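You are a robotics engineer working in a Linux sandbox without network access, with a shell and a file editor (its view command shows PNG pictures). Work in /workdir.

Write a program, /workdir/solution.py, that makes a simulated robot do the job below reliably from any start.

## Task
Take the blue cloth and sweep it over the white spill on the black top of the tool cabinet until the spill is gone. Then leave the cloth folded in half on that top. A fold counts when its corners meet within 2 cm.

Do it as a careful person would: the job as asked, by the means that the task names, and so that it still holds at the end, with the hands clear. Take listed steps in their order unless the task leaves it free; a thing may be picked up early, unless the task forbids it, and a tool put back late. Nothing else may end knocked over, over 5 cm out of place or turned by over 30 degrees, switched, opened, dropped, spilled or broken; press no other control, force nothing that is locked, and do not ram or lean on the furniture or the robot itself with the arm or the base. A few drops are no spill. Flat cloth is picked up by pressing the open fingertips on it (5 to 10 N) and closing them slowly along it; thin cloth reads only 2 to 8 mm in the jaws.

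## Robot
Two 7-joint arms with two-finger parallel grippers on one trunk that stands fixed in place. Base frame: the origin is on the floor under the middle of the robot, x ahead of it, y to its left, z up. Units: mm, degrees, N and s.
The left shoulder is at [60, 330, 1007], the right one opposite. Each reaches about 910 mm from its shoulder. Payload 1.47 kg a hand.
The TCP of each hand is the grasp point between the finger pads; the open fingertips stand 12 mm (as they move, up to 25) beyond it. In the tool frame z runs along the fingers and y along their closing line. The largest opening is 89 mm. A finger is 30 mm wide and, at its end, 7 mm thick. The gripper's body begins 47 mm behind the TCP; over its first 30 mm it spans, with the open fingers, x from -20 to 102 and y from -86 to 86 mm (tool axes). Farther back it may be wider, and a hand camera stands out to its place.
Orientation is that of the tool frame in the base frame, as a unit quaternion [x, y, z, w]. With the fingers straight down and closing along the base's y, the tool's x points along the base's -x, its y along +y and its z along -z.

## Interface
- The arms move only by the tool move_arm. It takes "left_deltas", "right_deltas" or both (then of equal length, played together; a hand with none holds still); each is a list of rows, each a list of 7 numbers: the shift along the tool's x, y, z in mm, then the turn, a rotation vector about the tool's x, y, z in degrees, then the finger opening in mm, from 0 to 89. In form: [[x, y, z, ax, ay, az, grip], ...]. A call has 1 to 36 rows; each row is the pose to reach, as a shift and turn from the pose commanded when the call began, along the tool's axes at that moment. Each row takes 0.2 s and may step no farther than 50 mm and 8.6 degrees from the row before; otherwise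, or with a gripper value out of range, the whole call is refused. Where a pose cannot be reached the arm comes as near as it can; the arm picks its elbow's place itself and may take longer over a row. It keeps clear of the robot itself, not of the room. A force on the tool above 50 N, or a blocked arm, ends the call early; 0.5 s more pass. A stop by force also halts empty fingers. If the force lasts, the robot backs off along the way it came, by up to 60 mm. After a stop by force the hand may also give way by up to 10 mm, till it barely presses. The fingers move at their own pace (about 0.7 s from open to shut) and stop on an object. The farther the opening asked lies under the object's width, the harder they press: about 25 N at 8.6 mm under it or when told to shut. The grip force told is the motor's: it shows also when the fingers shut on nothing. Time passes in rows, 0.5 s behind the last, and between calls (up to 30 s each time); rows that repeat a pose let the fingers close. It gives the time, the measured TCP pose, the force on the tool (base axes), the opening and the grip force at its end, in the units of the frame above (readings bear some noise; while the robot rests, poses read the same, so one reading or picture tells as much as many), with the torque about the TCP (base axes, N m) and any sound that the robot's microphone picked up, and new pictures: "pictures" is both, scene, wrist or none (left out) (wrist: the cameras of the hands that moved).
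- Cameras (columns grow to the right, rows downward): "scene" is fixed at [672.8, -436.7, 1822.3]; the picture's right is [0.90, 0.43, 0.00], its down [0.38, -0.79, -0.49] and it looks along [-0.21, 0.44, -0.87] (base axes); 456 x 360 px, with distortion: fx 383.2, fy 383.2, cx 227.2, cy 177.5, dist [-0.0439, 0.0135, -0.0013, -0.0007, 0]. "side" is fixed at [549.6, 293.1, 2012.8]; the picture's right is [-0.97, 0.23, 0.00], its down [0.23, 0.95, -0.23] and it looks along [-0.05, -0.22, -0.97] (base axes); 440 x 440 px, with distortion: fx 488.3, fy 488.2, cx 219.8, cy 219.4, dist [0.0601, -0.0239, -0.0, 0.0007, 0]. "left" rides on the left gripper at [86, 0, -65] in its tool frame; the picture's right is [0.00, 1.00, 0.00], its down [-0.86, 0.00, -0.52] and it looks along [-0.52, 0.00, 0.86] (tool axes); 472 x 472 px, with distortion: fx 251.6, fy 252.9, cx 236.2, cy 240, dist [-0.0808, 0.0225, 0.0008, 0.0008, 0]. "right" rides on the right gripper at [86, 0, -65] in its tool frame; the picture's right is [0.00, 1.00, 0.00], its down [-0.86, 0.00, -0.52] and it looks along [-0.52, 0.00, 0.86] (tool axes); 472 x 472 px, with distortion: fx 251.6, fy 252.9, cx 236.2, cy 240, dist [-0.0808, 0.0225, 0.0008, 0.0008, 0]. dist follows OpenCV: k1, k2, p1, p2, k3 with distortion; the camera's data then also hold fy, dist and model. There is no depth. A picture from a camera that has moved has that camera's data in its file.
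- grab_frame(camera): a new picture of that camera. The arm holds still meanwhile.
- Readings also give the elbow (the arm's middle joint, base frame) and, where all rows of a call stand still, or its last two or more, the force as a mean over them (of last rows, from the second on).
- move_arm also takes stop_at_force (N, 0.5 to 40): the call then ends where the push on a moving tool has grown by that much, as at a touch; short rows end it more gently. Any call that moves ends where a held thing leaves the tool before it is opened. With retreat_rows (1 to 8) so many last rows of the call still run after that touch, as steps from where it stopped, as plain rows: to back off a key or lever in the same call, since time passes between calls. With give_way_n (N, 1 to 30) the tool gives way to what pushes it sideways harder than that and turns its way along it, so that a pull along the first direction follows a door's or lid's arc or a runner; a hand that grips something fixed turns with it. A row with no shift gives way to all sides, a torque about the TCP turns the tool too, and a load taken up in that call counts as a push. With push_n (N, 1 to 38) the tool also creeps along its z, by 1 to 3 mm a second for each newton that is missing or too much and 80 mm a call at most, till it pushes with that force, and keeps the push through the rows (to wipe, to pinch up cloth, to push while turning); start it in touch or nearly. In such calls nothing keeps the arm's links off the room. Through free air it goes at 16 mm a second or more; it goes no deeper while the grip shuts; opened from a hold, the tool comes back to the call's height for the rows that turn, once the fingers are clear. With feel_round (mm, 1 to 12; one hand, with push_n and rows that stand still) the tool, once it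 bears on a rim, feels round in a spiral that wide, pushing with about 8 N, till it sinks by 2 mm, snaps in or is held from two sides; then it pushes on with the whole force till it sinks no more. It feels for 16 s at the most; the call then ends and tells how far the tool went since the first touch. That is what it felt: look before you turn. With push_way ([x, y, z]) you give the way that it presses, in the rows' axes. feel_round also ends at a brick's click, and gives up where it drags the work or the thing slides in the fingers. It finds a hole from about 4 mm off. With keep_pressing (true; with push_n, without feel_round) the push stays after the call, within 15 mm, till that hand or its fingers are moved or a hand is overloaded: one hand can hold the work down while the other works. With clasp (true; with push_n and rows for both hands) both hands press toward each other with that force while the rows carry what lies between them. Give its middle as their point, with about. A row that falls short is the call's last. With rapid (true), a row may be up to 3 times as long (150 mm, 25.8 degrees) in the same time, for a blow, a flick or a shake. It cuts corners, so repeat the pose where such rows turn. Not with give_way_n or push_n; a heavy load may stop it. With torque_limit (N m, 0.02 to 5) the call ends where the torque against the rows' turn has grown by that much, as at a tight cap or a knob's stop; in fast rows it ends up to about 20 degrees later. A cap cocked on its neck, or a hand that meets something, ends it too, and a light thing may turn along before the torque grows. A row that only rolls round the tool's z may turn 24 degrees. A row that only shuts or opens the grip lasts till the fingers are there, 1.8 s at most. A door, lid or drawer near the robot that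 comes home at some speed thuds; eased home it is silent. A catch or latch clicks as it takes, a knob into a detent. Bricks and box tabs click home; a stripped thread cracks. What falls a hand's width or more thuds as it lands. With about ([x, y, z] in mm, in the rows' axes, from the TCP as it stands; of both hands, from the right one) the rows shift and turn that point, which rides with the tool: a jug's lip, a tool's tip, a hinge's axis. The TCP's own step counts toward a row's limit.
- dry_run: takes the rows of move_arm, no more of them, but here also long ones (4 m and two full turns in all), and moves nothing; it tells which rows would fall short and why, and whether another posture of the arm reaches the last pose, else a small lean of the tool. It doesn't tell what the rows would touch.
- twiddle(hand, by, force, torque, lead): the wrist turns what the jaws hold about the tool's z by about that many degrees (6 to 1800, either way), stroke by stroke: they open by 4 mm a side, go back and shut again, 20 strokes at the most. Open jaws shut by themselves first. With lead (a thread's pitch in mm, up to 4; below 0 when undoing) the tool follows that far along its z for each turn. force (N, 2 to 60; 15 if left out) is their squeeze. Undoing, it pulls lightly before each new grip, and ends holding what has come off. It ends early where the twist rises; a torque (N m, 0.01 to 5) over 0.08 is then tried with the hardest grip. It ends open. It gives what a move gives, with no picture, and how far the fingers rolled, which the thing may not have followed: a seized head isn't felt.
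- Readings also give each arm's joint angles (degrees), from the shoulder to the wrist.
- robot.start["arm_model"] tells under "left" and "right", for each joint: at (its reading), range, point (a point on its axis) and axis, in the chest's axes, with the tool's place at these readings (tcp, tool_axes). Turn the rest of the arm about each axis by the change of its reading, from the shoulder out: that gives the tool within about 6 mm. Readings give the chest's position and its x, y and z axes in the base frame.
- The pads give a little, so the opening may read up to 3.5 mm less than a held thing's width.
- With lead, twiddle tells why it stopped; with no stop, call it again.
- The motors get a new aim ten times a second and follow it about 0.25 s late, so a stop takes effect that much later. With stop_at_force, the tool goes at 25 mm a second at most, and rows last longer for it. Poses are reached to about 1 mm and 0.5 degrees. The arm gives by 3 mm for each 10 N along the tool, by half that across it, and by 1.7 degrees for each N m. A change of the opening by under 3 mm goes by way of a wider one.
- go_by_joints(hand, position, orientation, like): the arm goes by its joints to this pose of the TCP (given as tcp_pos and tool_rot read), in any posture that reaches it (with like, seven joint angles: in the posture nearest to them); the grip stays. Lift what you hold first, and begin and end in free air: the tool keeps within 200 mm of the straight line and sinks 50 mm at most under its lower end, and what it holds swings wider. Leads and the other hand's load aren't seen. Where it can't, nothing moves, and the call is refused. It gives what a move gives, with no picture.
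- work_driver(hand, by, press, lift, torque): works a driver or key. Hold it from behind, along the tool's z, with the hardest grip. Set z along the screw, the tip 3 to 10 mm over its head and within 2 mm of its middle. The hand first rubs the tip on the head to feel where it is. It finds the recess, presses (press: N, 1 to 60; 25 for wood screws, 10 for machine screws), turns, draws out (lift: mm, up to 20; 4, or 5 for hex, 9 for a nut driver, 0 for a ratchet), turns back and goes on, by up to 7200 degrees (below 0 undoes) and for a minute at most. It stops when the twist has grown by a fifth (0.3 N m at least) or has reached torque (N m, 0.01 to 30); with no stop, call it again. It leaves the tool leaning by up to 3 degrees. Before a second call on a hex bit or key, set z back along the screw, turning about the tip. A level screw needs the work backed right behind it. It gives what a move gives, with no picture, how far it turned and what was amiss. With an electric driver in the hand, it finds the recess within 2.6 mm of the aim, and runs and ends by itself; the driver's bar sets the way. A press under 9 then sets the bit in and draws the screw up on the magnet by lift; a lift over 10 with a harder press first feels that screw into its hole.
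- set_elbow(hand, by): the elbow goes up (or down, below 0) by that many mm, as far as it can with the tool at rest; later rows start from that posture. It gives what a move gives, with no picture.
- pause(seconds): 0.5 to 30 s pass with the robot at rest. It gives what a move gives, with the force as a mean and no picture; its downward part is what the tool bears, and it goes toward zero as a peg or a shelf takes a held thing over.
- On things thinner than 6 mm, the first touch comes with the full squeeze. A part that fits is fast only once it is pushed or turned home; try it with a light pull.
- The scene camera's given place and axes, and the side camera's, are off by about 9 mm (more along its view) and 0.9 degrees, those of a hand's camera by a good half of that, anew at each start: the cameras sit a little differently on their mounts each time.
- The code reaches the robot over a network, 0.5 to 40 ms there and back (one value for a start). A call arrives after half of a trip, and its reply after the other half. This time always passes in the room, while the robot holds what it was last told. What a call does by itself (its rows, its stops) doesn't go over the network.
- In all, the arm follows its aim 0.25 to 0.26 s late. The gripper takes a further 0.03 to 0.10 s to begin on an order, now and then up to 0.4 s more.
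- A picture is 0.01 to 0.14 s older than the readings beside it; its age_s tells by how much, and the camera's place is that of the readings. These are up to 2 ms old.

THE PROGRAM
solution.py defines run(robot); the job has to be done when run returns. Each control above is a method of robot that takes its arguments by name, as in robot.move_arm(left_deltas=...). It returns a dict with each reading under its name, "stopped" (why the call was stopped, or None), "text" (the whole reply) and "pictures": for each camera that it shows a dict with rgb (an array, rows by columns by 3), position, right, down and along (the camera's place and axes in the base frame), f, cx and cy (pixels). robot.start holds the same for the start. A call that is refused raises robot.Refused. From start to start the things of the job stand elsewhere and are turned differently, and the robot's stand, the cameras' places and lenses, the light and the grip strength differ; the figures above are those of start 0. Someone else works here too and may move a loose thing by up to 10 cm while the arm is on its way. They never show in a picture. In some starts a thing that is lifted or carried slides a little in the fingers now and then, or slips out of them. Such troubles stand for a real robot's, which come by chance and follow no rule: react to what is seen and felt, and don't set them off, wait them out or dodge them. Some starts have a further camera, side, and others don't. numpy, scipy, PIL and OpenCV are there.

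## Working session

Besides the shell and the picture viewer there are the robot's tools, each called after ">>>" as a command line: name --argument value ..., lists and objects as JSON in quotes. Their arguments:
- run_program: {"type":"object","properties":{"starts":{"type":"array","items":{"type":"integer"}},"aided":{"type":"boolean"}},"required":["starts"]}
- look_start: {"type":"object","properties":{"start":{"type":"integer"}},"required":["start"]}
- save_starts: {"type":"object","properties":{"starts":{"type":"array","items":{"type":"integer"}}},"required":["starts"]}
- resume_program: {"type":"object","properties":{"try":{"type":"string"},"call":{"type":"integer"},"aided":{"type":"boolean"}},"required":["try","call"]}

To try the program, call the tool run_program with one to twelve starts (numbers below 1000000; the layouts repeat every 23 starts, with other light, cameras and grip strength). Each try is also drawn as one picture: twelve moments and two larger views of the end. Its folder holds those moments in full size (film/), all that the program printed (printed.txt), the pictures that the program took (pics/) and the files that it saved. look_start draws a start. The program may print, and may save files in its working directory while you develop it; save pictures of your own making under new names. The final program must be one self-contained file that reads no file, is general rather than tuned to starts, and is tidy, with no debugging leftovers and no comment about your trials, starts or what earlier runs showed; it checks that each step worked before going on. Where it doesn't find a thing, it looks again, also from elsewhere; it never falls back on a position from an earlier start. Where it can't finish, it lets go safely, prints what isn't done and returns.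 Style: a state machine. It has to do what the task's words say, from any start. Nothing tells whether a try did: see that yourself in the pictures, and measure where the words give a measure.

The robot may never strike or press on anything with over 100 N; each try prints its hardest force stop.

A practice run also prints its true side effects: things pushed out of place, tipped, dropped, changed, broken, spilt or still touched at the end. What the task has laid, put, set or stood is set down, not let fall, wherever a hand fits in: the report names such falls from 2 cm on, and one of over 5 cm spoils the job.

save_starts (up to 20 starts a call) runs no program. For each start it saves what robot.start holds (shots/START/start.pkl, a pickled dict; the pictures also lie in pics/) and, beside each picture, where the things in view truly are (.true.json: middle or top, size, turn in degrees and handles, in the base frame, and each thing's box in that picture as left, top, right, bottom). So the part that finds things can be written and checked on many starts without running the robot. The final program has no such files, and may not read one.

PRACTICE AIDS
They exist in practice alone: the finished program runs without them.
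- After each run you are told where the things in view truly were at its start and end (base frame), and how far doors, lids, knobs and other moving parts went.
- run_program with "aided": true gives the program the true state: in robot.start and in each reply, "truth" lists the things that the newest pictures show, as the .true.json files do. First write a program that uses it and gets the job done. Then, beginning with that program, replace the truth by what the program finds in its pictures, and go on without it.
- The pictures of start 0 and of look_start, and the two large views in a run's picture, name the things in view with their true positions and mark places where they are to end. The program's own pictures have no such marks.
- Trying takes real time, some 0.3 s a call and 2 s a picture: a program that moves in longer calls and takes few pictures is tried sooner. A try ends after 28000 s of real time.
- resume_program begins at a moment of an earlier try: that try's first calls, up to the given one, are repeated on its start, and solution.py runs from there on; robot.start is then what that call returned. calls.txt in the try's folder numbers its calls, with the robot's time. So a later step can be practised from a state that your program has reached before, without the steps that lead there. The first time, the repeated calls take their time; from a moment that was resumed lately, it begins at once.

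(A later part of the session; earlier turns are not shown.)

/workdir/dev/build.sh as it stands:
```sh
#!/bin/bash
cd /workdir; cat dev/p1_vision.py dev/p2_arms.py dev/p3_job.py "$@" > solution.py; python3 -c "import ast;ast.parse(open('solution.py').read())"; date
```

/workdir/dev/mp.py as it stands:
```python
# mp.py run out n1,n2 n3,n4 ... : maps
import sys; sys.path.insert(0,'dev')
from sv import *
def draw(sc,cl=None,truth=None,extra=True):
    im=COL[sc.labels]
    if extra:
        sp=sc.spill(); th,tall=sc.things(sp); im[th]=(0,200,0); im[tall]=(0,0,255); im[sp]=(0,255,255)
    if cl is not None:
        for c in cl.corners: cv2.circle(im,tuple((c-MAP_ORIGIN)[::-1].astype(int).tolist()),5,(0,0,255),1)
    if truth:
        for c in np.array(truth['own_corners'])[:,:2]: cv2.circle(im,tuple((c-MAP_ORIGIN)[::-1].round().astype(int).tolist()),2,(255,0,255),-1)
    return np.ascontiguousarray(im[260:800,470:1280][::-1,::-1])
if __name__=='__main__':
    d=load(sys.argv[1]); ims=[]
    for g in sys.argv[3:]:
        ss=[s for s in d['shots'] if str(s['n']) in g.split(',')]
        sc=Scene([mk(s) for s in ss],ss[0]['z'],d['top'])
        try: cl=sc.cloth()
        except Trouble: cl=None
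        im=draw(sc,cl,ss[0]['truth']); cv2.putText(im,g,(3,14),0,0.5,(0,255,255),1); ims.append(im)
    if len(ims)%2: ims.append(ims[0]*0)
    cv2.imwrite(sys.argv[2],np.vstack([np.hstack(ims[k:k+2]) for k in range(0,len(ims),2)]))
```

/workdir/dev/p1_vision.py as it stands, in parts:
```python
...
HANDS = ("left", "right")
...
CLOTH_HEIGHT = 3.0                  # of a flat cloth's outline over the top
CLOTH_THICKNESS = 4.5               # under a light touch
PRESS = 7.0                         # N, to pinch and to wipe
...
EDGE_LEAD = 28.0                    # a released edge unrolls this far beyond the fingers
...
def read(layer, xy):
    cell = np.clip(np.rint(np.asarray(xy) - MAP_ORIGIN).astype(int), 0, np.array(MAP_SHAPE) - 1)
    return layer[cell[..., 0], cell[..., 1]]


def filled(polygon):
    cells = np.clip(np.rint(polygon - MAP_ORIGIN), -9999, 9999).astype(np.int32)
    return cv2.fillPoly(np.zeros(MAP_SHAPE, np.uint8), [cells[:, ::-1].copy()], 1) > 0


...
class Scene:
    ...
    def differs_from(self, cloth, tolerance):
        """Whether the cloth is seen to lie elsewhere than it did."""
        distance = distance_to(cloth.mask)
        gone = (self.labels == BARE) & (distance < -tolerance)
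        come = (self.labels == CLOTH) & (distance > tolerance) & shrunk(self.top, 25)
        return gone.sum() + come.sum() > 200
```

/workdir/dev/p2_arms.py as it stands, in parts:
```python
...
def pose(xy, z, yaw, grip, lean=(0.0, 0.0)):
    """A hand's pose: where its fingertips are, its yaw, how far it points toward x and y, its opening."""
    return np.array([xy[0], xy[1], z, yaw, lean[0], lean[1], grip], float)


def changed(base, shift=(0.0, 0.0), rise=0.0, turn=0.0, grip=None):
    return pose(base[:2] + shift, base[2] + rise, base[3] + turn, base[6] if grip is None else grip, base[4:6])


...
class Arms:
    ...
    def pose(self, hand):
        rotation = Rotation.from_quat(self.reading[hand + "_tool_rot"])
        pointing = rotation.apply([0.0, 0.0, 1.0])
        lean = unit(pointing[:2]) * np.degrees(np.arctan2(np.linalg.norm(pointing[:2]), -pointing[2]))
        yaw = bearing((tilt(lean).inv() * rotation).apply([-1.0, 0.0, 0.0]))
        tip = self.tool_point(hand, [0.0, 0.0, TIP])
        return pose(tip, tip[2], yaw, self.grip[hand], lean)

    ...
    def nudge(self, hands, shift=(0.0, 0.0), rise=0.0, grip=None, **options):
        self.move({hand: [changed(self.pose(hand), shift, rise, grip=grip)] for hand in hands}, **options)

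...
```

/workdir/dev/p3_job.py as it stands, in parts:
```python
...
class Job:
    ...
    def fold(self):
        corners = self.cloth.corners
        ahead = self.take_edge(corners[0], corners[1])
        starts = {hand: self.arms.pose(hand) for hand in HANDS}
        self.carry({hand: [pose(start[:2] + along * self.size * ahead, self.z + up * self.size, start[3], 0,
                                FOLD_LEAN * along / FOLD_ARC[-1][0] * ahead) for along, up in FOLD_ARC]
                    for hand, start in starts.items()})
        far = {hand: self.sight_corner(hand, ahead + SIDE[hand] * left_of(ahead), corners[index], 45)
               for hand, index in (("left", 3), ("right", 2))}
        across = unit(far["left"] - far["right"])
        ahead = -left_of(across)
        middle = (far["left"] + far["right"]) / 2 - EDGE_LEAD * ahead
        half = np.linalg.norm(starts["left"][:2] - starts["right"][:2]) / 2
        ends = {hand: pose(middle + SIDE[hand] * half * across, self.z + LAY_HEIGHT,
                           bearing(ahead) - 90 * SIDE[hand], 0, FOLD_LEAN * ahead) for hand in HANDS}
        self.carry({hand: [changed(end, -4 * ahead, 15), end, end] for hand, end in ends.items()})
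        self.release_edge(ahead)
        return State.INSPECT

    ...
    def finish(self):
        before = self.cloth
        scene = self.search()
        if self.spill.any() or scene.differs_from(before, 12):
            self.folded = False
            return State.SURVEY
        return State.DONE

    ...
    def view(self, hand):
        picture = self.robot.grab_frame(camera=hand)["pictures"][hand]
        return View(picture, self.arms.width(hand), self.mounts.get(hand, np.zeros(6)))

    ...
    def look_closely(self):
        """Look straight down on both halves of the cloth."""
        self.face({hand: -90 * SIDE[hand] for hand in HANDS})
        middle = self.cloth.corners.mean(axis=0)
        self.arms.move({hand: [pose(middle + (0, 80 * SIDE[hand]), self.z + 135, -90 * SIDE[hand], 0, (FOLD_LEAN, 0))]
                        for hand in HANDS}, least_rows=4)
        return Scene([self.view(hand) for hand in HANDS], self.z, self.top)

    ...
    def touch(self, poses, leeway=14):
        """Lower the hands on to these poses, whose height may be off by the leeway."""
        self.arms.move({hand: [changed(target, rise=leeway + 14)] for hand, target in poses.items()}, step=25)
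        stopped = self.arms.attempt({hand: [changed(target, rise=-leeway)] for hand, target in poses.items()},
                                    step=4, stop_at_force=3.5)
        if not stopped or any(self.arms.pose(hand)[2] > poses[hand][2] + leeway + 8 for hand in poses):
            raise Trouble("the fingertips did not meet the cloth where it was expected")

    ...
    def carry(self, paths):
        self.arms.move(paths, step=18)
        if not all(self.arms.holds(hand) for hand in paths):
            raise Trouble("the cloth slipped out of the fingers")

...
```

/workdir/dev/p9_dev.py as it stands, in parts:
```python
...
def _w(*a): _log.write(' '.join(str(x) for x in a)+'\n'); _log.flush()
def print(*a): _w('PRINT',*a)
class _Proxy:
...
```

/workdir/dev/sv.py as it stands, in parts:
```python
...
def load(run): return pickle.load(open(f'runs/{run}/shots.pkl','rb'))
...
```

View /tmp/a.png

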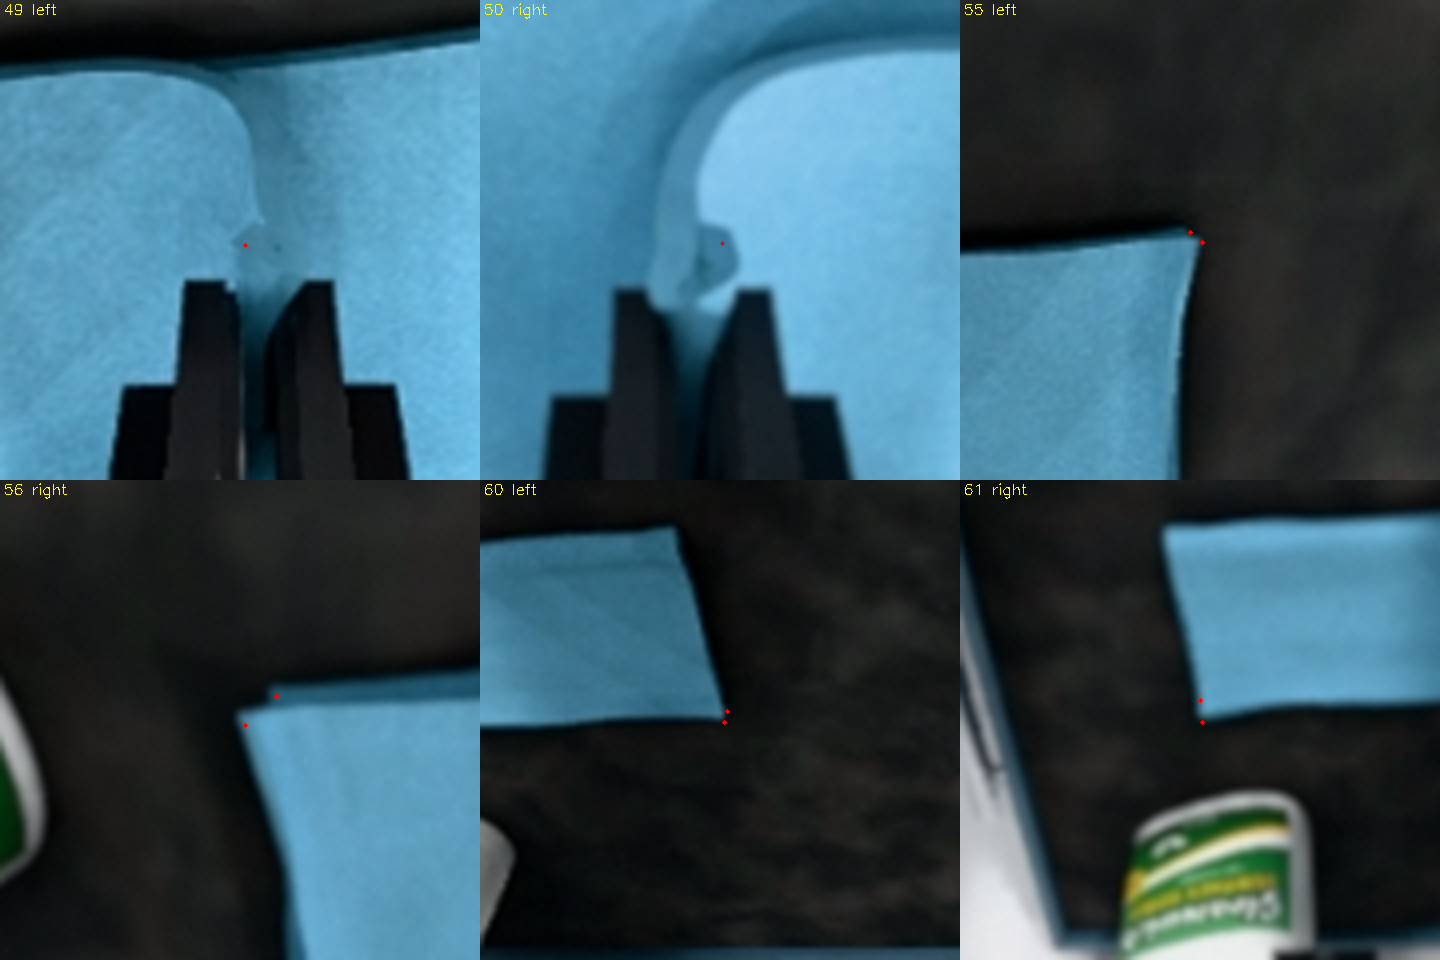

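```bash
cd /workdir; cat > dev/x0.py <<'E'


def mkjob(robot, mounts=None):
    p=_Proxy(robot); j=p.job=Job(p)
    T=[t for t in robot.start['truth'] if 'cabinet top' in t['name']]
    c=np.array(T[0]['top'][:2]) if T else np.array([600,70.])
    j.z=959.0; j.top=filled(c+np.array([(-218,-328),(218,-328),(218,328),(-218,328)])); j.size=209.; j.area=45900; j.felt_top=j.wiped=j.clean=True
    j.spill_site=filled(c+(-60,40)+np.array([(-30,-30),(30,-30),(30,30),(-30,30)]))
    m=mounts or {'right': [-0.0, 0.1, -0.1, -4.6, -4.1, -3.9], 'left': [-0.0, -0.1, -0.2, 0.6, -4.2, -6.1]}
    j.mounts={h:np.r_[np.radians(v[:3]),v[3:]] for h,v in m.items()}
    for h in HANDS:
        if robot.start[h+'_grip_force']>3: j.arms.grip[h]=0
    t=[t for t in robot.start['truth'] if 'cloth' in t['name']]; p.tc=t[0] if t else None
    return p,j
def run(robot):
    p,j=mkjob(robot)
    try: exp(p,j)
    finally: _pk.dump(dict(shots=p.shots,top=p.job.top,size=p.job.size),open('shots.pkl','wb'))
E
cat > dev/e2.py <<'E'
def exp(p,j):
    C=np.array(p.tc['own_corners'])[:,:2]
    for back in (14,):
        ps={'left':pose(C[3]+(-back,-22),j.z+6,-90,0,(12,0)),'right':pose(C[2]+(-back,22),j.z+6,90,0,(12,0))}
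        j.arms.nudge(HANDS,grip=0,least_rows=3)
        j.touch(ps)
        j.arms.nudge(HANDS,least_rows=3,push_n=3)
        for h in HANDS: j.view(h)
        j.arms.nudge(HANDS,rise=8,step=3)
        j.arms.nudge(HANDS,rise=40,step=12)
        for h in HANDS: j.view(h)
E
bash dev/build.sh dev/p9_dev.py dev/x0.py dev/e2.py
```

```text
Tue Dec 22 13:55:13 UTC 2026
```

>>> resume_program --try "runs/008_start6" --call 53 --aided true

```text
start 6: the program ran to its end; ended at 103 s after 10 calls; force stops 0; side effects: none; picture: runs/009_start6/film.png
truly, at the start (base frame, mm): blue wiping cloth middle [542.0, -117.0, 963.0], its own corners [[437.0, -8.0, 963.0], [432.0, -215.0, 963.0], [641.0, -222.0, 963.0], [646.0, -15.0, 964.0]], 100% lying open; tool cabinet top top [600.0, 70.0, 960.0], turned -90.0 degrees; red ink pad middle [484.0, 300.0, 967.0], turned -90.0 degrees; top tool cabinet drawer middle [501.0, 70.0, 872.0], slid to 0.0 (shut 0.0, open 375.0); ink pad lid middle [557.0, 300.0, 974.0], turned to 170.0 degrees (shut 0.0, open 170.0); spray bottle trigger middle [707.0, -116.0, 1185.0], turned to -0.0 degrees (shut 0.0, open 20.0); spray bottle middle [720.0, -150.0, 1095.0], turned -70.0 degrees; second tool cabinet drawer middle [501.0, 70.0, 779.0], slid to 0.0 (shut 0.0, open 375.0); felt cleaning block middle [680.0, 273.0, 986.0], turned -90.0 degrees
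truly, at the end (base frame, mm): blue wiping cloth middle [562.0, -57.0, 966.0], its own corners [[607.0, 50.0, 974.0], [615.0, -156.0, 978.0], [614.0, -158.0, 963.0], [608.0, 49.0, 964.0]], 53% lying open; tool cabinet top top [600.0, 70.0, 960.0], turned -90.0 degrees; spray bottle middle [720.0, -150.0, 1095.0], turned -70.0 degrees; spray bottle trigger middle [707.0, -116.0, 1185.0], turned to -0.0 degrees (shut 0.0, open 20.0); top tool cabinet drawer middle [501.0, 70.0, 872.0], slid to 0.0 (shut 0.0, open 375.0); felt cleaning block middle [680.0, 273.0, 986.0], turned -90.0 degrees; second tool cabinet drawer middle [501.0, 70.0, 779.0], slid to 0.0 (shut 0.0, open 375.0); ink pad lid middle [557.0, 300.0, 974.0], turned to 170.0 degrees (shut 0.0, open 170.0); third tool cabinet drawer middle [501.0, 70.0, 685.0], slid to 0.0 (shut 0.0, open 375.0)
truly, parts that move: top tool cabinet drawer slides from 0 (shut) to 375 (open) mm: 0 at the start, 0 to 0 on the way, 0 at the end; ink pad lid turns from 0 (shut) to 170 (open) degrees: 170 at the start, 170 to 170 on the way, 170 at the end; spray bottle trigger turns from 0 (shut) to 20 (open) degrees: -0 at the start, -0 to -0 on the way, -0 at the end; second tool cabinet drawer slides from 0 (shut) to 375 (open) mm: 0 at the start, 0 to 0 on the way, 0 at the end; third tool cabinet drawer slides from 0 (shut) to 375 (open) mm: 0 at the start, 0 to 0 on the way, 0 at the end; fourth tool cabinet drawer slides from 0 (shut) to 375 (open) mm: 0 at the start, 0 to 0 on the way, 0 at the end
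```

```bash
cd /workdir; cut -c1-330 runs/009*/log.txt
```

```text
  [1] t=96.0 l=[595, 26, 1041] Fz=0.5 w=0.3 r=[599, -135, 1039] Fz=-0.8 w=0.4   [[605, 50, 975], [613, -156, 980], [613, -158, 963], [607, 49, 964]] 980.0 0.53
  [2] t=96.8 l=[587, 27, 1018] Fz=1.0 w=0.3 r=[593, -137, 1017] Fz=-0.3 w=0.4   [[605, 50, 975], [613, -156, 980], [613, -158, 963], [607, 49, 964]] 980.0 0.53
  [3] t=99.2 l=[588, 26, 991] Fz=2.6 w=0.3 r=[595, -136, 992] Fz=1.4 w=0.4 stopped in row 9 (left hand): the force on the tool changed by as much as was asked; the commanded pose now li  [[607, 51, 968], [615, -156, 975], [614, -158, 963], [607, 49, 963]] 975.0 0.52
  [4] t=100.3 l=[588, 26, 991] Fz=2.4 w=0.3 r=[595, -136, 991] Fz=2.5 w=0.4   [[607, 51, 968], [615, -156, 975], [614, -158, 963], [607, 49, 963]] 975.0 0.52
  [5] pic left
  [6] pic right
  [7] t=101.5 l=[588, 27, 997] Fz=-0.1 w=0.3 r=[595, -137, 997] Fz=0.0 w=0.4   [[607, 50, 974], [615, -156, 978], [614, -158, 963], [608, 49, 964]] 978.0 0.53
  [8] t=102.8 l=[588, 27, 1038] Fz=-0.2 w=0.3 r=[595, -137, 1038] Fz=-0.2 w=0.4   [[607, 50, 974], [615, -156, 978], [614, -158, 963], [608, 49, 964]] 978.0 0.53
  [9] pic left
  [10] pic right
```

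```bash
cd /workdir; python3 - <<'E'
import re
p='dev/p3_job.py'; s=open(p).read()
s=s.replace("self.z + 135, -90","self.z + 170, -90")
s=s.replace("scene.differs_from(before, 12)","scene.differs_from(before, 20)")
s=s.replace("""        self.carry({hand: [changed(end, -4 * ahead, 15), end, end] for hand, end in ends.items()})
""","""        self.carry({hand: [changed(end, -4 * ahead, 15), end, end] for hand, end in ends.items()})
        [self.view(hand) for hand in HANDS]  #DEV
""")
open(p,'w').write(s)
p='dev/p1_vision.py'; s=open(p).read()
s=s.replace("CLOTH_THICKNESS = 4.5 ","CLOTH_THICKNESS = 3.5 ")
open(p,'w').write(s)
E
cat > dev/e3.py <<'E'
_run0=run
def run(robot):
    global BITE,INSET,EDGE_GRIP,EDGE_LEAD
    k=KEYS[tuple(robot.start['left_tcp_pos'])]
    BITE,INSET=[(16,24),(20,24),(34,24),(26,36),(20,36),(16,36),(34,36),(26,24)][k%8]
    EDGE_GRIP=BITE+10; EDGE_LEAD=BITE+2; _w('PARAM',BITE,INSET)
    _run0(robot)
E
cat > dev/keys.py <<'E'
import sys,pickle
print('KEYS=',{tuple(pickle.load(open(f'shots/{s}/start.pkl','rb'))['left_tcp_pos']):i for i,s in enumerate(sys.argv[1:])})
print('''class _K(dict):
    def __missing__(s,k): return s[min(s,key=lambda q:np.linalg.norm(np.subtract(q,k)))]
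KEYS=_K(KEYS)''')
E
python3 dev/keys.py 1 2 3 4 5 7 9 10 > dev/k.py; bash dev/build.sh dev/p9_dev.py dev/k.py dev/e3.py
cat > dev/ls.py <<'E'
# ls.py prefix : digest of logs
import sys,glob,re,numpy as np,ast
for f in sorted(glob.glob(f'runs/{sys.argv[1]}_*/log.txt'),key=lambda f:int(re.findall(r'start(\d+)',f)[0])):
    L=open(f).read().splitlines()
    st=''.join(l[2:5]+' ' for l in L if l.startswith('> ') and l[2:] not in('sight_corner','corner_gaps'))
    print(f.split('/')[1],[l for l in L if l.startswith('PARAM')],st)
    for l in L:
        if l.startswith('PRINT') and 'Done' not in l: print('    ',l[:200])
        elif ('stopped' in l and 'as much as was asked' not in l) or 'REACH' in l: print('    ',l[:260])
    c=[re.findall(r'\[\[.*\]\]',l) for l in L if l.startswith('  [') and '[[' in l]
    t=[re.findall(r't=([\d.]+)',l) for l in L if 't=' in l][-1]
    ins=[L[i+k] for i,l in enumerate(L) if l=='> inspect' for k in range(1,8) if i+k<len(L) and L[i+k].startswith('  z')][-1:]
    s=re.findall(r'sides.*spill',ins[0])[0] if ins else ''
    if c:
        C=np.array(ast.literal_eval(c[-1][0])); P=min([((0,3),(1,2)),((0,1),(2,3))],key=lambda P:sum(np.linalg.norm(C[a]-C[b]) for a,b in P))
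        print('    gaps',[(C[a]-C[b]).tolist() for a,b in P],[round(float(np.linalg.norm(C[a]-C[b])),1) for a,b in P],t,s,L[-2][:12])
    else: print('    ',t,s,L[-2][:12])
E
```

```text
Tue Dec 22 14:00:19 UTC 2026
```

>>> run_program --starts '[1,2,3,4,5,7,9,10]' --aided true

```text
start 1: the program ran to its end; ended at 148 s after 110 calls; force stops 0; side effects: none; picture: runs/010_start1/film.png
truly, at the start (base frame, mm): blue wiping cloth middle [592.0, -17.0, 963.0], its own corners [[487.0, 92.0, 963.0], [482.0, -115.0, 963.0], [691.0, -122.0, 963.0], [696.0, 85.0, 964.0]], 100% lying open; tool cabinet top top [650.0, 170.0, 960.0], turned -90.0 degrees; red ink pad middle [534.0, 400.0, 967.0], turned -90.0 degrees; top tool cabinet drawer middle [551.0, 170.0, 872.0], slid to 0.0 (shut 0.0, open 375.0); ink pad lid middle [607.0, 400.0, 974.0], turned to 170.0 degrees (shut 0.0, open 170.0); spray bottle trigger middle [757.0, -16.0, 1185.0], turned to -0.0 degrees (shut 0.0, open 20.0); spray bottle middle [770.0, -50.0, 1095.0], turned -70.0 degrees
truly, at the end (base frame, mm): blue wiping cloth middle [570.0, -4.0, 963.0], its own corners [[462.0, 102.0, 963.0], [463.0, -106.0, 963.0], [672.0, -106.0, 963.0], [671.0, 102.0, 964.0]], 100% lying open; tool cabinet top top [650.0, 170.0, 960.0], turned -90.0 degrees; spray bottle trigger middle [757.0, -16.0, 1185.0], turned to -0.0 degrees (shut 0.0, open 20.0); red ink pad middle [534.0, 400.0, 967.0], turned -90.0 degrees
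truly, parts that move: top tool cabinet drawer slides from 0 (shut) to 375 (open) mm: 0 at the start, 0 to 0 on the way, 0 at the end; ink pad lid turns from 0 (shut) to 170 (open) degrees: 170 at the start, 170 to 170 on the way, 170 at the end; spray bottle trigger turns from 0 (shut) to 20 (open) degrees: -0 at the start, -0 to -0 on the way, -0 at the end; second tool cabinet drawer slides from 0 (shut) to 375 (open) mm: 0 at the start, 0 to 0 on the way, 0 at the end; third tool cabinet drawer slides from 0 (shut) to 375 (open) mm: 0 at the start, 0 to 0 on the way, 0 at the end; fourth tool cabinet drawer slides from 0 (shut) to 375 (open) mm: 0 at the start, 0 to 0 on the way, 0 at the end

start 2: the program ran to its end; ended at 227 s after 149 calls; force stops 0; side effects: none; picture: runs/010_start2/film.png
truly, at the start (base frame, mm): blue wiping cloth middle [592.0, -67.0, 963.0], its own corners [[487.0, 42.0, 963.0], [482.0, -166.0, 963.0], [691.0, -172.0, 963.0], [696.0, 35.0, 964.0]], 100% lying open; tool cabinet top top [650.0, 120.0, 960.0], turned -90.0 degrees; red ink pad middle [534.0, 350.0, 967.0], turned -90.0 degrees; top tool cabinet drawer middle [551.0, 120.0, 872.0], slid to 0.0 (shut 0.0, open 375.0); ink pad lid middle [607.0, 350.0, 974.0], turned to 170.0 degrees (shut 0.0, open 170.0); spray bottle trigger middle [757.0, -66.0, 1185.0], turned to -0.0 degrees (shut 0.0, open 20.0)
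truly, at the end (base frame, mm): blue wiping cloth middle [576.0, -31.0, 964.0], its own corners [[470.0, 75.0, 963.0], [471.0, -133.0, 963.0], [680.0, -129.0, 963.0], [665.0, 78.0, 964.0]], 99% lying open; tool cabinet top top [650.0, 120.0, 960.0], turned -90.0 degrees; spray bottle trigger middle [757.0, -66.0, 1185.0], turned to -0.0 degrees (shut 0.0, open 20.0); red ink pad middle [534.0, 350.0, 967.0], turned -90.0 degrees; ink pad lid middle [607.0, 350.0, 974.0], turned to 170.0 degrees (shut 0.0, open 170.0)
truly, parts that move: top tool cabinet drawer slides from 0 (shut) to 375 (open) mm: 0 at the start, 0 to 0 on the way, 0 at the end; ink pad lid turns from 0 (shut) to 170 (open) degrees: 170 at the start, 170 to 170 on the way, 170 at the end; spray bottle trigger turns from 0 (shut) to 20 (open) degrees: -0 at the start, -0 to -0 on the way, -0 at the end; second tool cabinet drawer slides from 0 (shut) to 375 (open) mm: 0 at the start, 0 to 0 on the way, 0 at the end; third tool cabinet drawer slides from 0 (shut) to 375 (open) mm: 0 at the start, 0 to 0 on the way, 0 at the end; fourth tool cabinet drawer slides from 0 (shut) to 375 (open) mm: 0 at the start, 0 to 0 on the way, 0 at the end

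start 3: the program ran to its end; ended at 163 s after 112 calls; force stops 0; side effects: none; picture: runs/010_start3/film.png
truly, at the start (base frame, mm): blue wiping cloth middle [592.0, -17.0, 963.0], its own corners [[487.0, 92.0, 963.0], [482.0, -116.0, 963.0], [691.0, -122.0, 963.0], [696.0, 85.0, 964.0]], 100% lying open; tool cabinet top top [650.0, 170.0, 960.0], turned -90.0 degrees; red ink pad middle [534.0, 400.0, 967.0], turned -90.0 degrees; spray bottle trigger middle [757.0, -16.0, 1185.0], turned to -0.0 degrees (shut 0.0, open 20.0); ink pad lid middle [607.0, 400.0, 974.0], turned to 170.0 degrees (shut 0.0, open 170.0); top tool cabinet drawer middle [551.0, 170.0, 872.0], slid to 0.0 (shut 0.0, open 375.0); spray bottle middle [770.0, -50.0, 1095.0], turned -70.0 degrees
truly, at the end (base frame, mm): blue wiping cloth middle [574.0, -2.0, 963.0], its own corners [[464.0, 102.0, 963.0], [468.0, -106.0, 963.0], [677.0, -103.0, 963.0], [673.0, 105.0, 964.0]], 100% lying open; tool cabinet top top [650.0, 170.0, 960.0], turned -90.0 degrees; spray bottle trigger middle [757.0, -16.0, 1185.0], turned to -0.0 degrees (shut 0.0, open 20.0); red ink pad middle [534.0, 400.0, 967.0], turned -90.0 degrees
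truly, parts that move: spray bottle trigger turns from 0 (shut) to 20 (open) degrees: -0 at the start, -0 to -0 on the way, -0 at the end; ink pad lid turns from 0 (shut) to 170 (open) degrees: 170 at the start, 170 to 170 on the way, 170 at the end; top tool cabinet drawer slides from 0 (shut) to 375 (open) mm: 0 at the start, 0 to 0 on the way, 0 at the end; second tool cabinet drawer slides from 0 (shut) to 375 (open) mm: 0 at the start, 0 to 0 on the way, 0 at the end; third tool cabinet drawer slides from 0 (shut) to 375 (open) mm: 0 at the start, 0 to 0 on the way, 0 at the end; fourth tool cabinet drawer slides from 0 (shut) to 375 (open) mm: 0 at the start, 0 to 0 on the way, 0 at the end

start 4: the program ran to its end; ended at 104 s after 63 calls; force stops 0; side effects: none; picture: runs/010_start4/film.png
truly, at the start (base frame, mm): blue wiping cloth middle [542.0, -67.0, 963.0], its own corners [[437.0, 42.0, 963.0], [432.0, -165.0, 963.0], [641.0, -172.0, 963.0], [646.0, 35.0, 964.0]], 100% lying open; tool cabinet top top [600.0, 120.0, 960.0], turned -90.0 degrees; spray bottle trigger middle [707.0, -66.0, 1185.0], turned to -0.0 degrees (shut 0.0, open 20.0); red ink pad middle [484.0, 350.0, 967.0], turned -90.0 degrees; spray bottle middle [720.0, -100.0, 1095.0], turned -70.0 degrees; ink pad lid middle [557.0, 350.0, 974.0], turned to 170.0 degrees (shut 0.0, open 170.0); top tool cabinet drawer middle [501.0, 120.0, 872.0], slid to 0.0 (shut 0.0, open 375.0); felt cleaning block middle [680.0, 258.0, 986.0], turned -90.0 degrees
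truly, at the end (base frame, mm): blue wiping cloth middle [561.0, -11.0, 966.0], its own corners [[610.0, 94.0, 974.0], [615.0, -111.0, 976.0], [611.0, -112.0, 963.0], [608.0, 95.0, 964.0]], 53% lying open; tool cabinet top top [600.0, 120.0, 960.0], turned -90.0 degrees; spray bottle trigger middle [707.0, -66.0, 1185.0], turned to -0.0 degrees (shut 0.0, open 20.0); red ink pad middle [484.0, 350.0, 967.0], turned -90.0 degrees; ink pad lid middle [557.0, 350.0, 974.0], turned to 170.0 degrees (shut 0.0, open 170.0); spray bottle middle [720.0, -100.0, 1095.0], turned -70.0 degrees
truly, parts that move: spray bottle trigger turns from 0 (shut) to 20 (open) degrees: -0 at the start, -0 to -0 on the way, -0 at the end; ink pad lid turns from 0 (shut) to 170 (open) degrees: 170 at the start, 170 to 170 on the way, 170 at the end; top tool cabinet drawer slides from 0 (shut) to 375 (open) mm: 0 at the start, 0 to 0 on the way, 0 at the end; second tool cabinet drawer slides from 0 (shut) to 375 (open) mm: 0 at the start, 0 to 0 on the way, 0 at the end; third tool cabinet drawer slides from 0 (shut) to 375 (open) mm: 0 at the start, 0 to 0 on the way, 0 at the end; fourth tool cabinet drawer slides from 0 (shut) to 375 (open) mm: 0 at the start, 0 to 0 on the way, 0 at the end

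start 5: the program ran to its end; ended at 240 s after 158 calls; force stops 0; side effects: none; picture: runs/010_start5/film.png
truly, at the start (base frame, mm): blue wiping cloth middle [592.0, -67.0, 963.0], its own corners [[487.0, 42.0, 963.0], [482.0, -166.0, 963.0], [691.0, -172.0, 963.0], [696.0, 35.0, 964.0]], 100% lying open; tool cabinet top top [650.0, 120.0, 960.0], turned -90.0 degrees; red ink pad middle [534.0, 350.0, 967.0], turned -90.0 degrees; top tool cabinet drawer middle [551.0, 120.0, 872.0], slid to 0.0 (shut 0.0, open 375.0); spray bottle trigger middle [757.0, -66.0, 1185.0], turned to -0.0 degrees (shut 0.0, open 20.0); ink pad lid middle [607.0, 350.0, 974.0], turned to 170.0 degrees (shut 0.0, open 170.0); spray bottle middle [770.0, -100.0, 1095.0], turned -70.0 degrees
truly, at the end (base frame, mm): blue wiping cloth middle [574.0, -26.0, 964.0], its own corners [[470.0, 80.0, 963.0], [468.0, -127.0, 963.0], [677.0, -124.0, 963.0], [664.0, 83.0, 964.0]], 98% lying open; tool cabinet top top [650.0, 120.0, 960.0], turned -90.0 degrees; spray bottle trigger middle [757.0, -66.0, 1185.0], turned to -0.0 degrees (shut 0.0, open 20.0); red ink pad middle [534.0, 350.0, 967.0], turned -90.0 degrees; ink pad lid middle [607.0, 350.0, 974.0], turned to 170.0 degrees (shut 0.0, open 170.0)
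truly, parts that move: top tool cabinet drawer slides from 0 (shut) to 375 (open) mm: 0 at the start, 0 to 0 on the way, 0 at the end; spray bottle trigger turns from 0 (shut) to 20 (open) degrees: -0 at the start, -0 to -0 on the way, -0 at the end; ink pad lid turns from 0 (shut) to 170 (open) degrees: 170 at the start, 170 to 170 on the way, 170 at the end; second tool cabinet drawer slides from 0 (shut) to 375 (open) mm: 0 at the start, 0 to 0 on the way, 0 at the end; third tool cabinet drawer slides from 0 (shut) to 375 (open) mm: 0 at the start, 0 to 0 on the way, 0 at the end; fourth tool cabinet drawer slides from 0 (shut) to 375 (open) mm: 0 at the start, 0 to 0 on the way, 0 at the end

start 7: the program ran to its end; ended at 196 s after 126 calls; force stops 0; side effects: none; picture: runs/010_start7/film.png
truly, at the start (base frame, mm): blue wiping cloth middle [592.0, -67.0, 963.0], its own corners [[487.0, 42.0, 963.0], [482.0, -166.0, 963.0], [691.0, -172.0, 963.0], [696.0, 35.0, 964.0]], 100% lying open; tool cabinet top top [650.0, 120.0, 960.0], turned -90.0 degrees; red ink pad middle [534.0, 350.0, 967.0], turned -90.0 degrees; ink pad lid middle [607.0, 350.0, 974.0], turned to 170.0 degrees (shut 0.0, open 170.0); spray bottle trigger middle [757.0, -66.0, 1185.0], turned to -0.0 degrees (shut 0.0, open 20.0); top tool cabinet drawer middle [551.0, 120.0, 872.0], slid to 0.0 (shut 0.0, open 375.0)
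truly, at the end (base frame, mm): blue wiping cloth middle [572.0, -37.0, 963.0], its own corners [[467.0, 68.0, 963.0], [466.0, -139.0, 963.0], [675.0, -136.0, 963.0], [667.0, 71.0, 964.0]], 100% lying open; tool cabinet top top [650.0, 120.0, 960.0], turned -90.0 degrees; spray bottle trigger middle [757.0, -66.0, 1185.0], turned to -0.0 degrees (shut 0.0, open 20.0); red ink pad middle [534.0, 350.0, 967.0], turned -90.0 degrees; ink pad lid middle [607.0, 350.0, 974.0], turned to 170.0 degrees (shut 0.0, open 170.0)
truly, parts that move: ink pad lid turns from 0 (shut) to 170 (open) degrees: 170 at the start, 170 to 170 on the way, 170 at the end; spray bottle trigger turns from 0 (shut) to 20 (open) degrees: -0 at the start, -0 to -0 on the way, -0 at the end; top tool cabinet drawer slides from 0 (shut) to 375 (open) mm: 0 at the start, 0 to 0 on the way, 0 at the end; second tool cabinet drawer slides from 0 (shut) to 375 (open) mm: 0 at the start, 0 to 0 on the way, 0 at the end; third tool cabinet drawer slides from 0 (shut) to 375 (open) mm: 0 at the start, 0 to 0 on the way, 0 at the end; fourth tool cabinet drawer slides from 0 (shut) to 375 (open) mm: 0 at the start, 0 to 0 on the way, 0 at the end

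start 9: the program ran to its end; ended at 104 s after 63 calls; force stops 0; side effects: none; picture: runs/010_start9/film.png
truly, at the start (base frame, mm): blue wiping cloth middle [542.0, -67.0, 963.0], its own corners [[437.0, 42.0, 963.0], [432.0, -165.0, 963.0], [641.0, -172.0, 963.0], [646.0, 35.0, 964.0]], 100% lying open; tool cabinet top top [600.0, 120.0, 960.0], turned -90.0 degrees; red ink pad middle [484.0, 350.0, 967.0], turned -90.0 degrees; top tool cabinet drawer middle [501.0, 120.0, 872.0], slid to 0.0 (shut 0.0, open 375.0); ink pad lid middle [557.0, 350.0, 974.0], turned to 170.0 degrees (shut 0.0, open 170.0); spray bottle trigger middle [707.0, -66.0, 1185.0], turned to -0.0 degrees (shut 0.0, open 20.0); felt cleaning block middle [680.0, 248.0, 986.0], turned -90.0 degrees; spray bottle middle [720.0, -100.0, 1095.0], turned -70.0 degrees; second tool cabinet drawer middle [501.0, 120.0, 779.0], slid to 0.0 (shut 0.0, open 375.0)
truly, at the end (base frame, mm): blue wiping cloth middle [570.0, -36.0, 966.0], its own corners [[623.0, 71.0, 970.0], [629.0, -135.0, 972.0], [616.0, -137.0, 963.0], [610.0, 70.0, 963.0]], 54% lying open; tool cabinet top top [600.0, 120.0, 960.0], turned -90.0 degrees; spray bottle trigger middle [707.0, -66.0, 1185.0], turned to -0.0 degrees (shut 0.0, open 20.0); red ink pad middle [484.0, 350.0, 967.0], turned -90.0 degrees; ink pad lid middle [557.0, 350.0, 974.0], turned to 170.0 degrees (shut 0.0, open 170.0); spray bottle middle [720.0, -100.0, 1095.0], turned -70.0 degrees
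truly, parts that move: top tool cabinet drawer slides from 0 (shut) to 375 (open) mm: 0 at the start, 0 to 0 on the way, 0 at the end; ink pad lid turns from 0 (shut) to 170 (open) degrees: 170 at the start, 170 to 170 on the way, 170 at the end; spray bottle trigger turns from 0 (shut) to 20 (open) degrees: -0 at the start, -0 to -0 on the way, -0 at the end; second tool cabinet drawer slides from 0 (shut) to 375 (open) mm: 0 at the start, 0 to 0 on the way, 0 at the end; third tool cabinet drawer slides from 0 (shut) to 375 (open) mm: 0 at the start, 0 to 0 on the way, 0 at the end; fourth tool cabinet drawer slides from 0 (shut) to 375 (open) mm: 0 at the start, 0 to 0 on the way, 0 at the end

start 10: the program ran to its end; ended at 153 s after 112 calls; force stops 0; side effects: none; picture: runs/010_start10/film.png
truly, at the start (base frame, mm): blue wiping cloth middle [592.0, -67.0, 963.0], its own corners [[487.0, 42.0, 963.0], [482.0, -166.0, 963.0], [691.0, -172.0, 963.0], [696.0, 35.0, 964.0]], 100% lying open; tool cabinet top top [650.0, 120.0, 960.0], turned -90.0 degrees; red ink pad middle [534.0, 350.0, 967.0], turned -90.0 degrees; top tool cabinet drawer middle [551.0, 120.0, 872.0], slid to 0.0 (shut 0.0, open 375.0); ink pad lid middle [607.0, 350.0, 974.0], turned to 170.0 degrees (shut 0.0, open 170.0); spray bottle trigger middle [757.0, -66.0, 1185.0], turned to -0.0 degrees (shut 0.0, open 20.0)
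truly, at the end (base frame, mm): blue wiping cloth middle [571.0, -12.0, 963.0], its own corners [[459.0, 91.0, 963.0], [466.0, -116.0, 963.0], [675.0, -111.0, 963.0], [669.0, 96.0, 964.0]], 100% lying open; tool cabinet top top [650.0, 120.0, 960.0], turned -90.0 degrees; spray bottle trigger middle [757.0, -66.0, 1185.0], turned to -0.0 degrees (shut 0.0, open 20.0); red ink pad middle [534.0, 350.0, 967.0], turned -90.0 degrees; ink pad lid middle [607.0, 350.0, 974.0], turned to 170.0 degrees (shut 0.0, open 170.0)
truly, parts that move: top tool cabinet drawer slides from 0 (shut) to 375 (open) mm: 0 at the start, 0 to 0 on the way, 0 at the end; ink pad lid turns from 0 (shut) to 170 (open) degrees: 170 at the start, 170 to 170 on the way, 170 at the end; spray bottle trigger turns from 0 (shut) to 20 (open) degrees: -0 at the start, -0 to -0 on the way, -0 at the end; second tool cabinet drawer slides from 0 (shut) to 375 (open) mm: 0 at the start, 0 to 0 on the way, 0 at the end; third tool cabinet drawer slides from 0 (shut) to 375 (open) mm: 0 at the start, 0 to 0 on the way, 0 at the end; fourth tool cabinet drawer slides from 0 (shut) to 375 (open) mm: 0 at the start, 0 to 0 on the way, 0 at the end
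```

```bash
cd /workdir; python3 dev/ls.py 010
```

```text
010_start1 ['PARAM 16 24'] fin gau sur tak pla let sur tak pla sur tak pla sur tak pla sur tak pla sur tak pla sur tak pla sur tak pla sur let 
       [28] t=38.6 r=[570, 0, 1004] Fz=0.4 w=75.0 stopped in row 3 (right hand): the held thing left the tool; the commanded pose is now the measured one  [[463, 101, 963], [464, -107, 963], [674, -106, 963], [672, 101, 964]] 965.0 1.0
     PRINT PLACE: stopped in row 3 (right hand): the held thing left the tool; the commanded pose is now the measured one
     PRINT Not done: the spill is not seen to be gone.
     PRINT Not done: the cloth is not seen to lie folded in half.
    gaps [[-1, 208, 0], [1, -208, -1]] [208.0, 208.0] ['147.6']  PRINT Not do
010_start2 ['PARAM 20 24'] fin gau sur tak pla let sur tak wip sur pla sur pla sur tak pla sur tak pla sur tak pla sur tak pla sur tak pla sur tak pla let sur pla sur let 
       [28] t=39.4 r=[570, -13, 1010] Fz=2.1 w=74.8 stopped in row 3 (right hand): the held thing left the tool; the commanded pose is now the measured one  [[466, 90, 963], [468, -117, 963], [677, -117, 963], [675, 91, 964]] 965.0 1.0
     PRINT PLACE: stopped in row 3 (right hand): the held thing left the tool; the commanded pose is now the measured one
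       [133] t=208.1 r=[571, -19, 1005] Fz=1.4 w=74.5 stopped in row 3 (right hand): the held thing left the tool; the commanded pose is now the measured one  [[477, 92, 963], [470, -115, 963], [679, -116, 963], [660, 86, 963]] 980.0 0.94
     PRINT PLACE: stopped in row 3 (right hand): the held thing left the tool; the commanded pose is now the measured one
     PRINT Not done: the spill is not seen to be gone.
     PRINT Not done: the cloth is not seen to lie folded in half.
    gaps [[-195, -3, -1], [-209, -4, 0]] [195.0, 209.0] ['227.4']  PRINT Not do
010_start3 ['PARAM 34 24'] fin gau sur tak pla sur tak pla sur tak pla sur tak pla sur tak pla sur tak pla let sur tak pla sur tak pla let sur let 
       [83] t=120.2 r=[575, -5, 1006] Fz=1.3 w=75.2 stopped in row 3 (right hand): the held thing left the tool; the commanded pose is now the measured one  [[463, 100, 963], [467, -107, 963], [676, -105, 963], [672, 103, 964]] 965.0 1.0
     PRINT PLACE: stopped in row 3 (right hand): the held thing left the tool; the commanded pose is now the measured one
       [107] t=156.5 r=[576, -1, 1001] Fz=0.7 w=74.7 stopped in row 3 (right hand): the held thing left the tool; the commanded pose is now the measured one  [[464, 102, 963], [468, -106, 963], [677, -103, 963], [673, 105, 964]] 965.0 1.0
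     PRINT PLACE: stopped in row 3 (right hand): the held thing left the tool; the commanded pose is now the measured one
     PRINT Not done: the spill is not seen to be gone.
     PRINT Not done: the cloth is not seen to lie folded in half.
    gaps [[-4, 208, 0], [4, -208, -1]] [208.0, 208.0] ['162.9']  PRINT Not do
010_start4 ['PARAM 26 36'] fin gau sur tak wip sur ins fol ins fin 
    gaps [[2, -1, 10], [4, 1, 13]] [10.2, 13.6] ['103.7'] sides [213. 109. 202. 109.] area 22732 ang 1.9 [92, 102, 107, 108] spill PRINT Done: 
010_start5 ['PARAM 20 36'] fin gau sur tak pla sur tak wip sur tak pla sur pla sur tak pla sur pla sur pla sur pla sur tak pla sur tak pla sur tak pla sur tak pla let sur let 
       [153] t=234.2 r=[571, -23, 1004] Fz=0.2 w=74.4 stopped in row 3 (right hand): the held thing left the tool; the commanded pose is now the measured one  [[470, 80, 963], [468, -127, 963], [677, -124, 963], [664, 83, 964]] 976.0 0.98
     PRINT PLACE: stopped in row 3 (right hand): the held thing left the tool; the commanded pose is now the measured one
     PRINT Not done: the spill is not seen to be gone.
     PRINT Not done: the cloth is not seen to lie folded in half.
    gaps [[-194, -3, -1], [-209, -3, 0]] [194.0, 209.0] ['239.8']  PRINT Not do
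010_start7 ['PARAM 16 36'] fin gau sur tak pla sur tak pla sur tak pla sur tak pla sur tak wip sur pla let sur tak pla sur tak pla sur tak pla sur let 
       [88] t=144.0 r=[573, -27, 999] Fz=0.7 w=74.4 stopped in row 3 (right hand): the held thing left the tool; the commanded pose is now the measured one  [[465, 86, 963], [465, -121, 963], [674, -117, 963], [663, 90, 964]] 969.0 1.0
     PRINT PLACE: stopped in row 3 (right hand): the held thing left the tool; the commanded pose is now the measured one
     PRINT Not done: the spill is not seen to be gone.
     PRINT Not done: the cloth is not seen to lie folded in half.
    gaps [[-200, -3, -1], [-209, -3, 0]] [200.0, 209.0] ['195.8']  PRINT Not do
010_start9 ['PARAM 34 36'] fin gau sur tak wip sur ins fol ins fin 
    gaps [[13, 1, 7], [13, 2, 9]] [14.8, 15.9] ['104.2'] sides [211. 115. 204. 111.] area 23563 ang 2.5 [100, 97, 101, 98] spill PRINT Done: 
010_start10 ['PARAM 26 24'] fin gau sur tak pla sur tak pla let sur tak pla let sur tak pla sur tak pla sur tak pla sur tak pla sur tak pla sur let 
       [39] t=52.0 r=[565, -11, 1004] Fz=1.6 w=75.3 stopped in row 3 (right hand): the held thing left the tool; the commanded pose is now the measured one  [[461, 92, 963], [464, -115, 963], [673, -113, 963], [670, 94, 964]] 965.0 1.0
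     PRINT PLACE: stopped in row 3 (right hand): the held thing left the tool; the commanded pose is now the measured one
       [52] t=70.5 r=[566, -14, 1001] Fz=0.4 w=75.3 stopped in row 3 (right hand): the held thing left the tool; the commanded pose is now the measured one  [[461, 91, 963], [464, -116, 963], [673, -114, 963], [670, 94, 964]] 965.0 1.0
     PRINT PLACE: stopped in row 3 (right hand): the held thing left the tool; the commanded pose is now the measured one
     PRINT Not done: the spill is not seen to be gone.
     PRINT Not done: the cloth is not seen to lie folded in half.
    gaps [[-7, 207, 0], [6, -207, -1]] [207.1, 207.1] ['152.5']  PRINT Not do
```

```bash
cd /workdir; grep -v '^  \[' runs/010_start2/log.txt | head -24| cut -c1-230; grep -n 'pic' runs/010_start2/log.txt | head -24 | tr -d '\n'; python3 dev/mp.py 010_start2 /tmp/a.png 19,20 32,33 47,48 58,59
```

```text
PARAM 20 24
> find
  z 960.7 top [ 423. -211.] [856. 454.] corners [[486, 45], [472, -166], [692, -170], [698, 34]] sides [211. 220. 204. 212.] area 47766 ang -2.4 [122, 98, 124, 115] spill 5239 room 9 size None
> gauge
  z 960.0 {'right': [-0.0, 0.0, 0.2, 1.1, -0.3, 13.4], 'left': [0.0, -0.1, -0.6, -0.0, -0.3, -2.8]}
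> survey
  z 960.0 top [ 430. -206.] [847. 444.] corners [[481, 42], [478, -166], [686, -174], [694, 35]] sides [208. 208. 209. 213.] area 45845 ang -1.8 [98, 111, 107, 105] spill 4893 room 11 size 209.6
> take
> place
PRINT PLACE: stopped in row 3 (right hand): the held thing left the tool; the commanded pose is now the measured one
> let_go
  -> None
> survey
  z 960.0 top [ 430. -206.] [847. 444.] corners [[462, 91], [461, -116], [673, -118], [672, 91]] sides [207. 212. 209. 210.] area 45869 ang -0.1 [104, 103, 122, 113] spill 4590 room 8 size 209.6
> take
> wipe
> survey
  z 960.0 top [ 430. -206.] [847. 444.] corners [[461, 76], [456, -130], [667, -134], [663, 73]] sides [206. 211. 207. 202.] area 44486 ang -0.6 [105, 112, 105, 114] spill 0 room 5 size 209.6
> place
> survey
  z 960.0 top [ 430. -206.] [847. 444.] corners [[463, 64], [469, -145], [676, -137], [665, 69]] sides [209. 207. 206. 202.] area 44299 ang 2.1 [93, 116, 118, 117] spill 0 room 11 size 209.6
> place
> survey
  z 960.0 top [ 430. -206.] [847. 444.] corners [[463, 65], [465, -142], [677, -137], [664, 69]] sides [207. 212. 206. 201.] area 44337 ang 1.7 [100, 110, 101, 115] spill 676 room 12 size 209.6
4:  [2] pic left5:  [3] pic right10:  [6] pic right14:  [10] pic right18:  [14] pic left20:  [16] pic left25:  [19] pic left26:  [20] pic right32:  [23] pic right45:  [32] pic left46:  [33] pic right51:  [36] pic left64:  [47] pic left65:  [48] pic right70:  [51] pic right78:  [58] pic left79:  [59] pic right84:  [62] pic right92:  [69] pic left93:  [70] pic right99:  [73] pic right107:  [80] pic left108:  [81] pic right114:  [84] pic right
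```

```bash
cd /workdir; python3 dev/mp.py 010_start2 /tmp/a.png 19,20 32,33 47,48 69,70; python3 dev/sv.py 010_start2 /tmp/b.png 4 1 L 19 20 47 48 69 70
```

```text
(no output)
```

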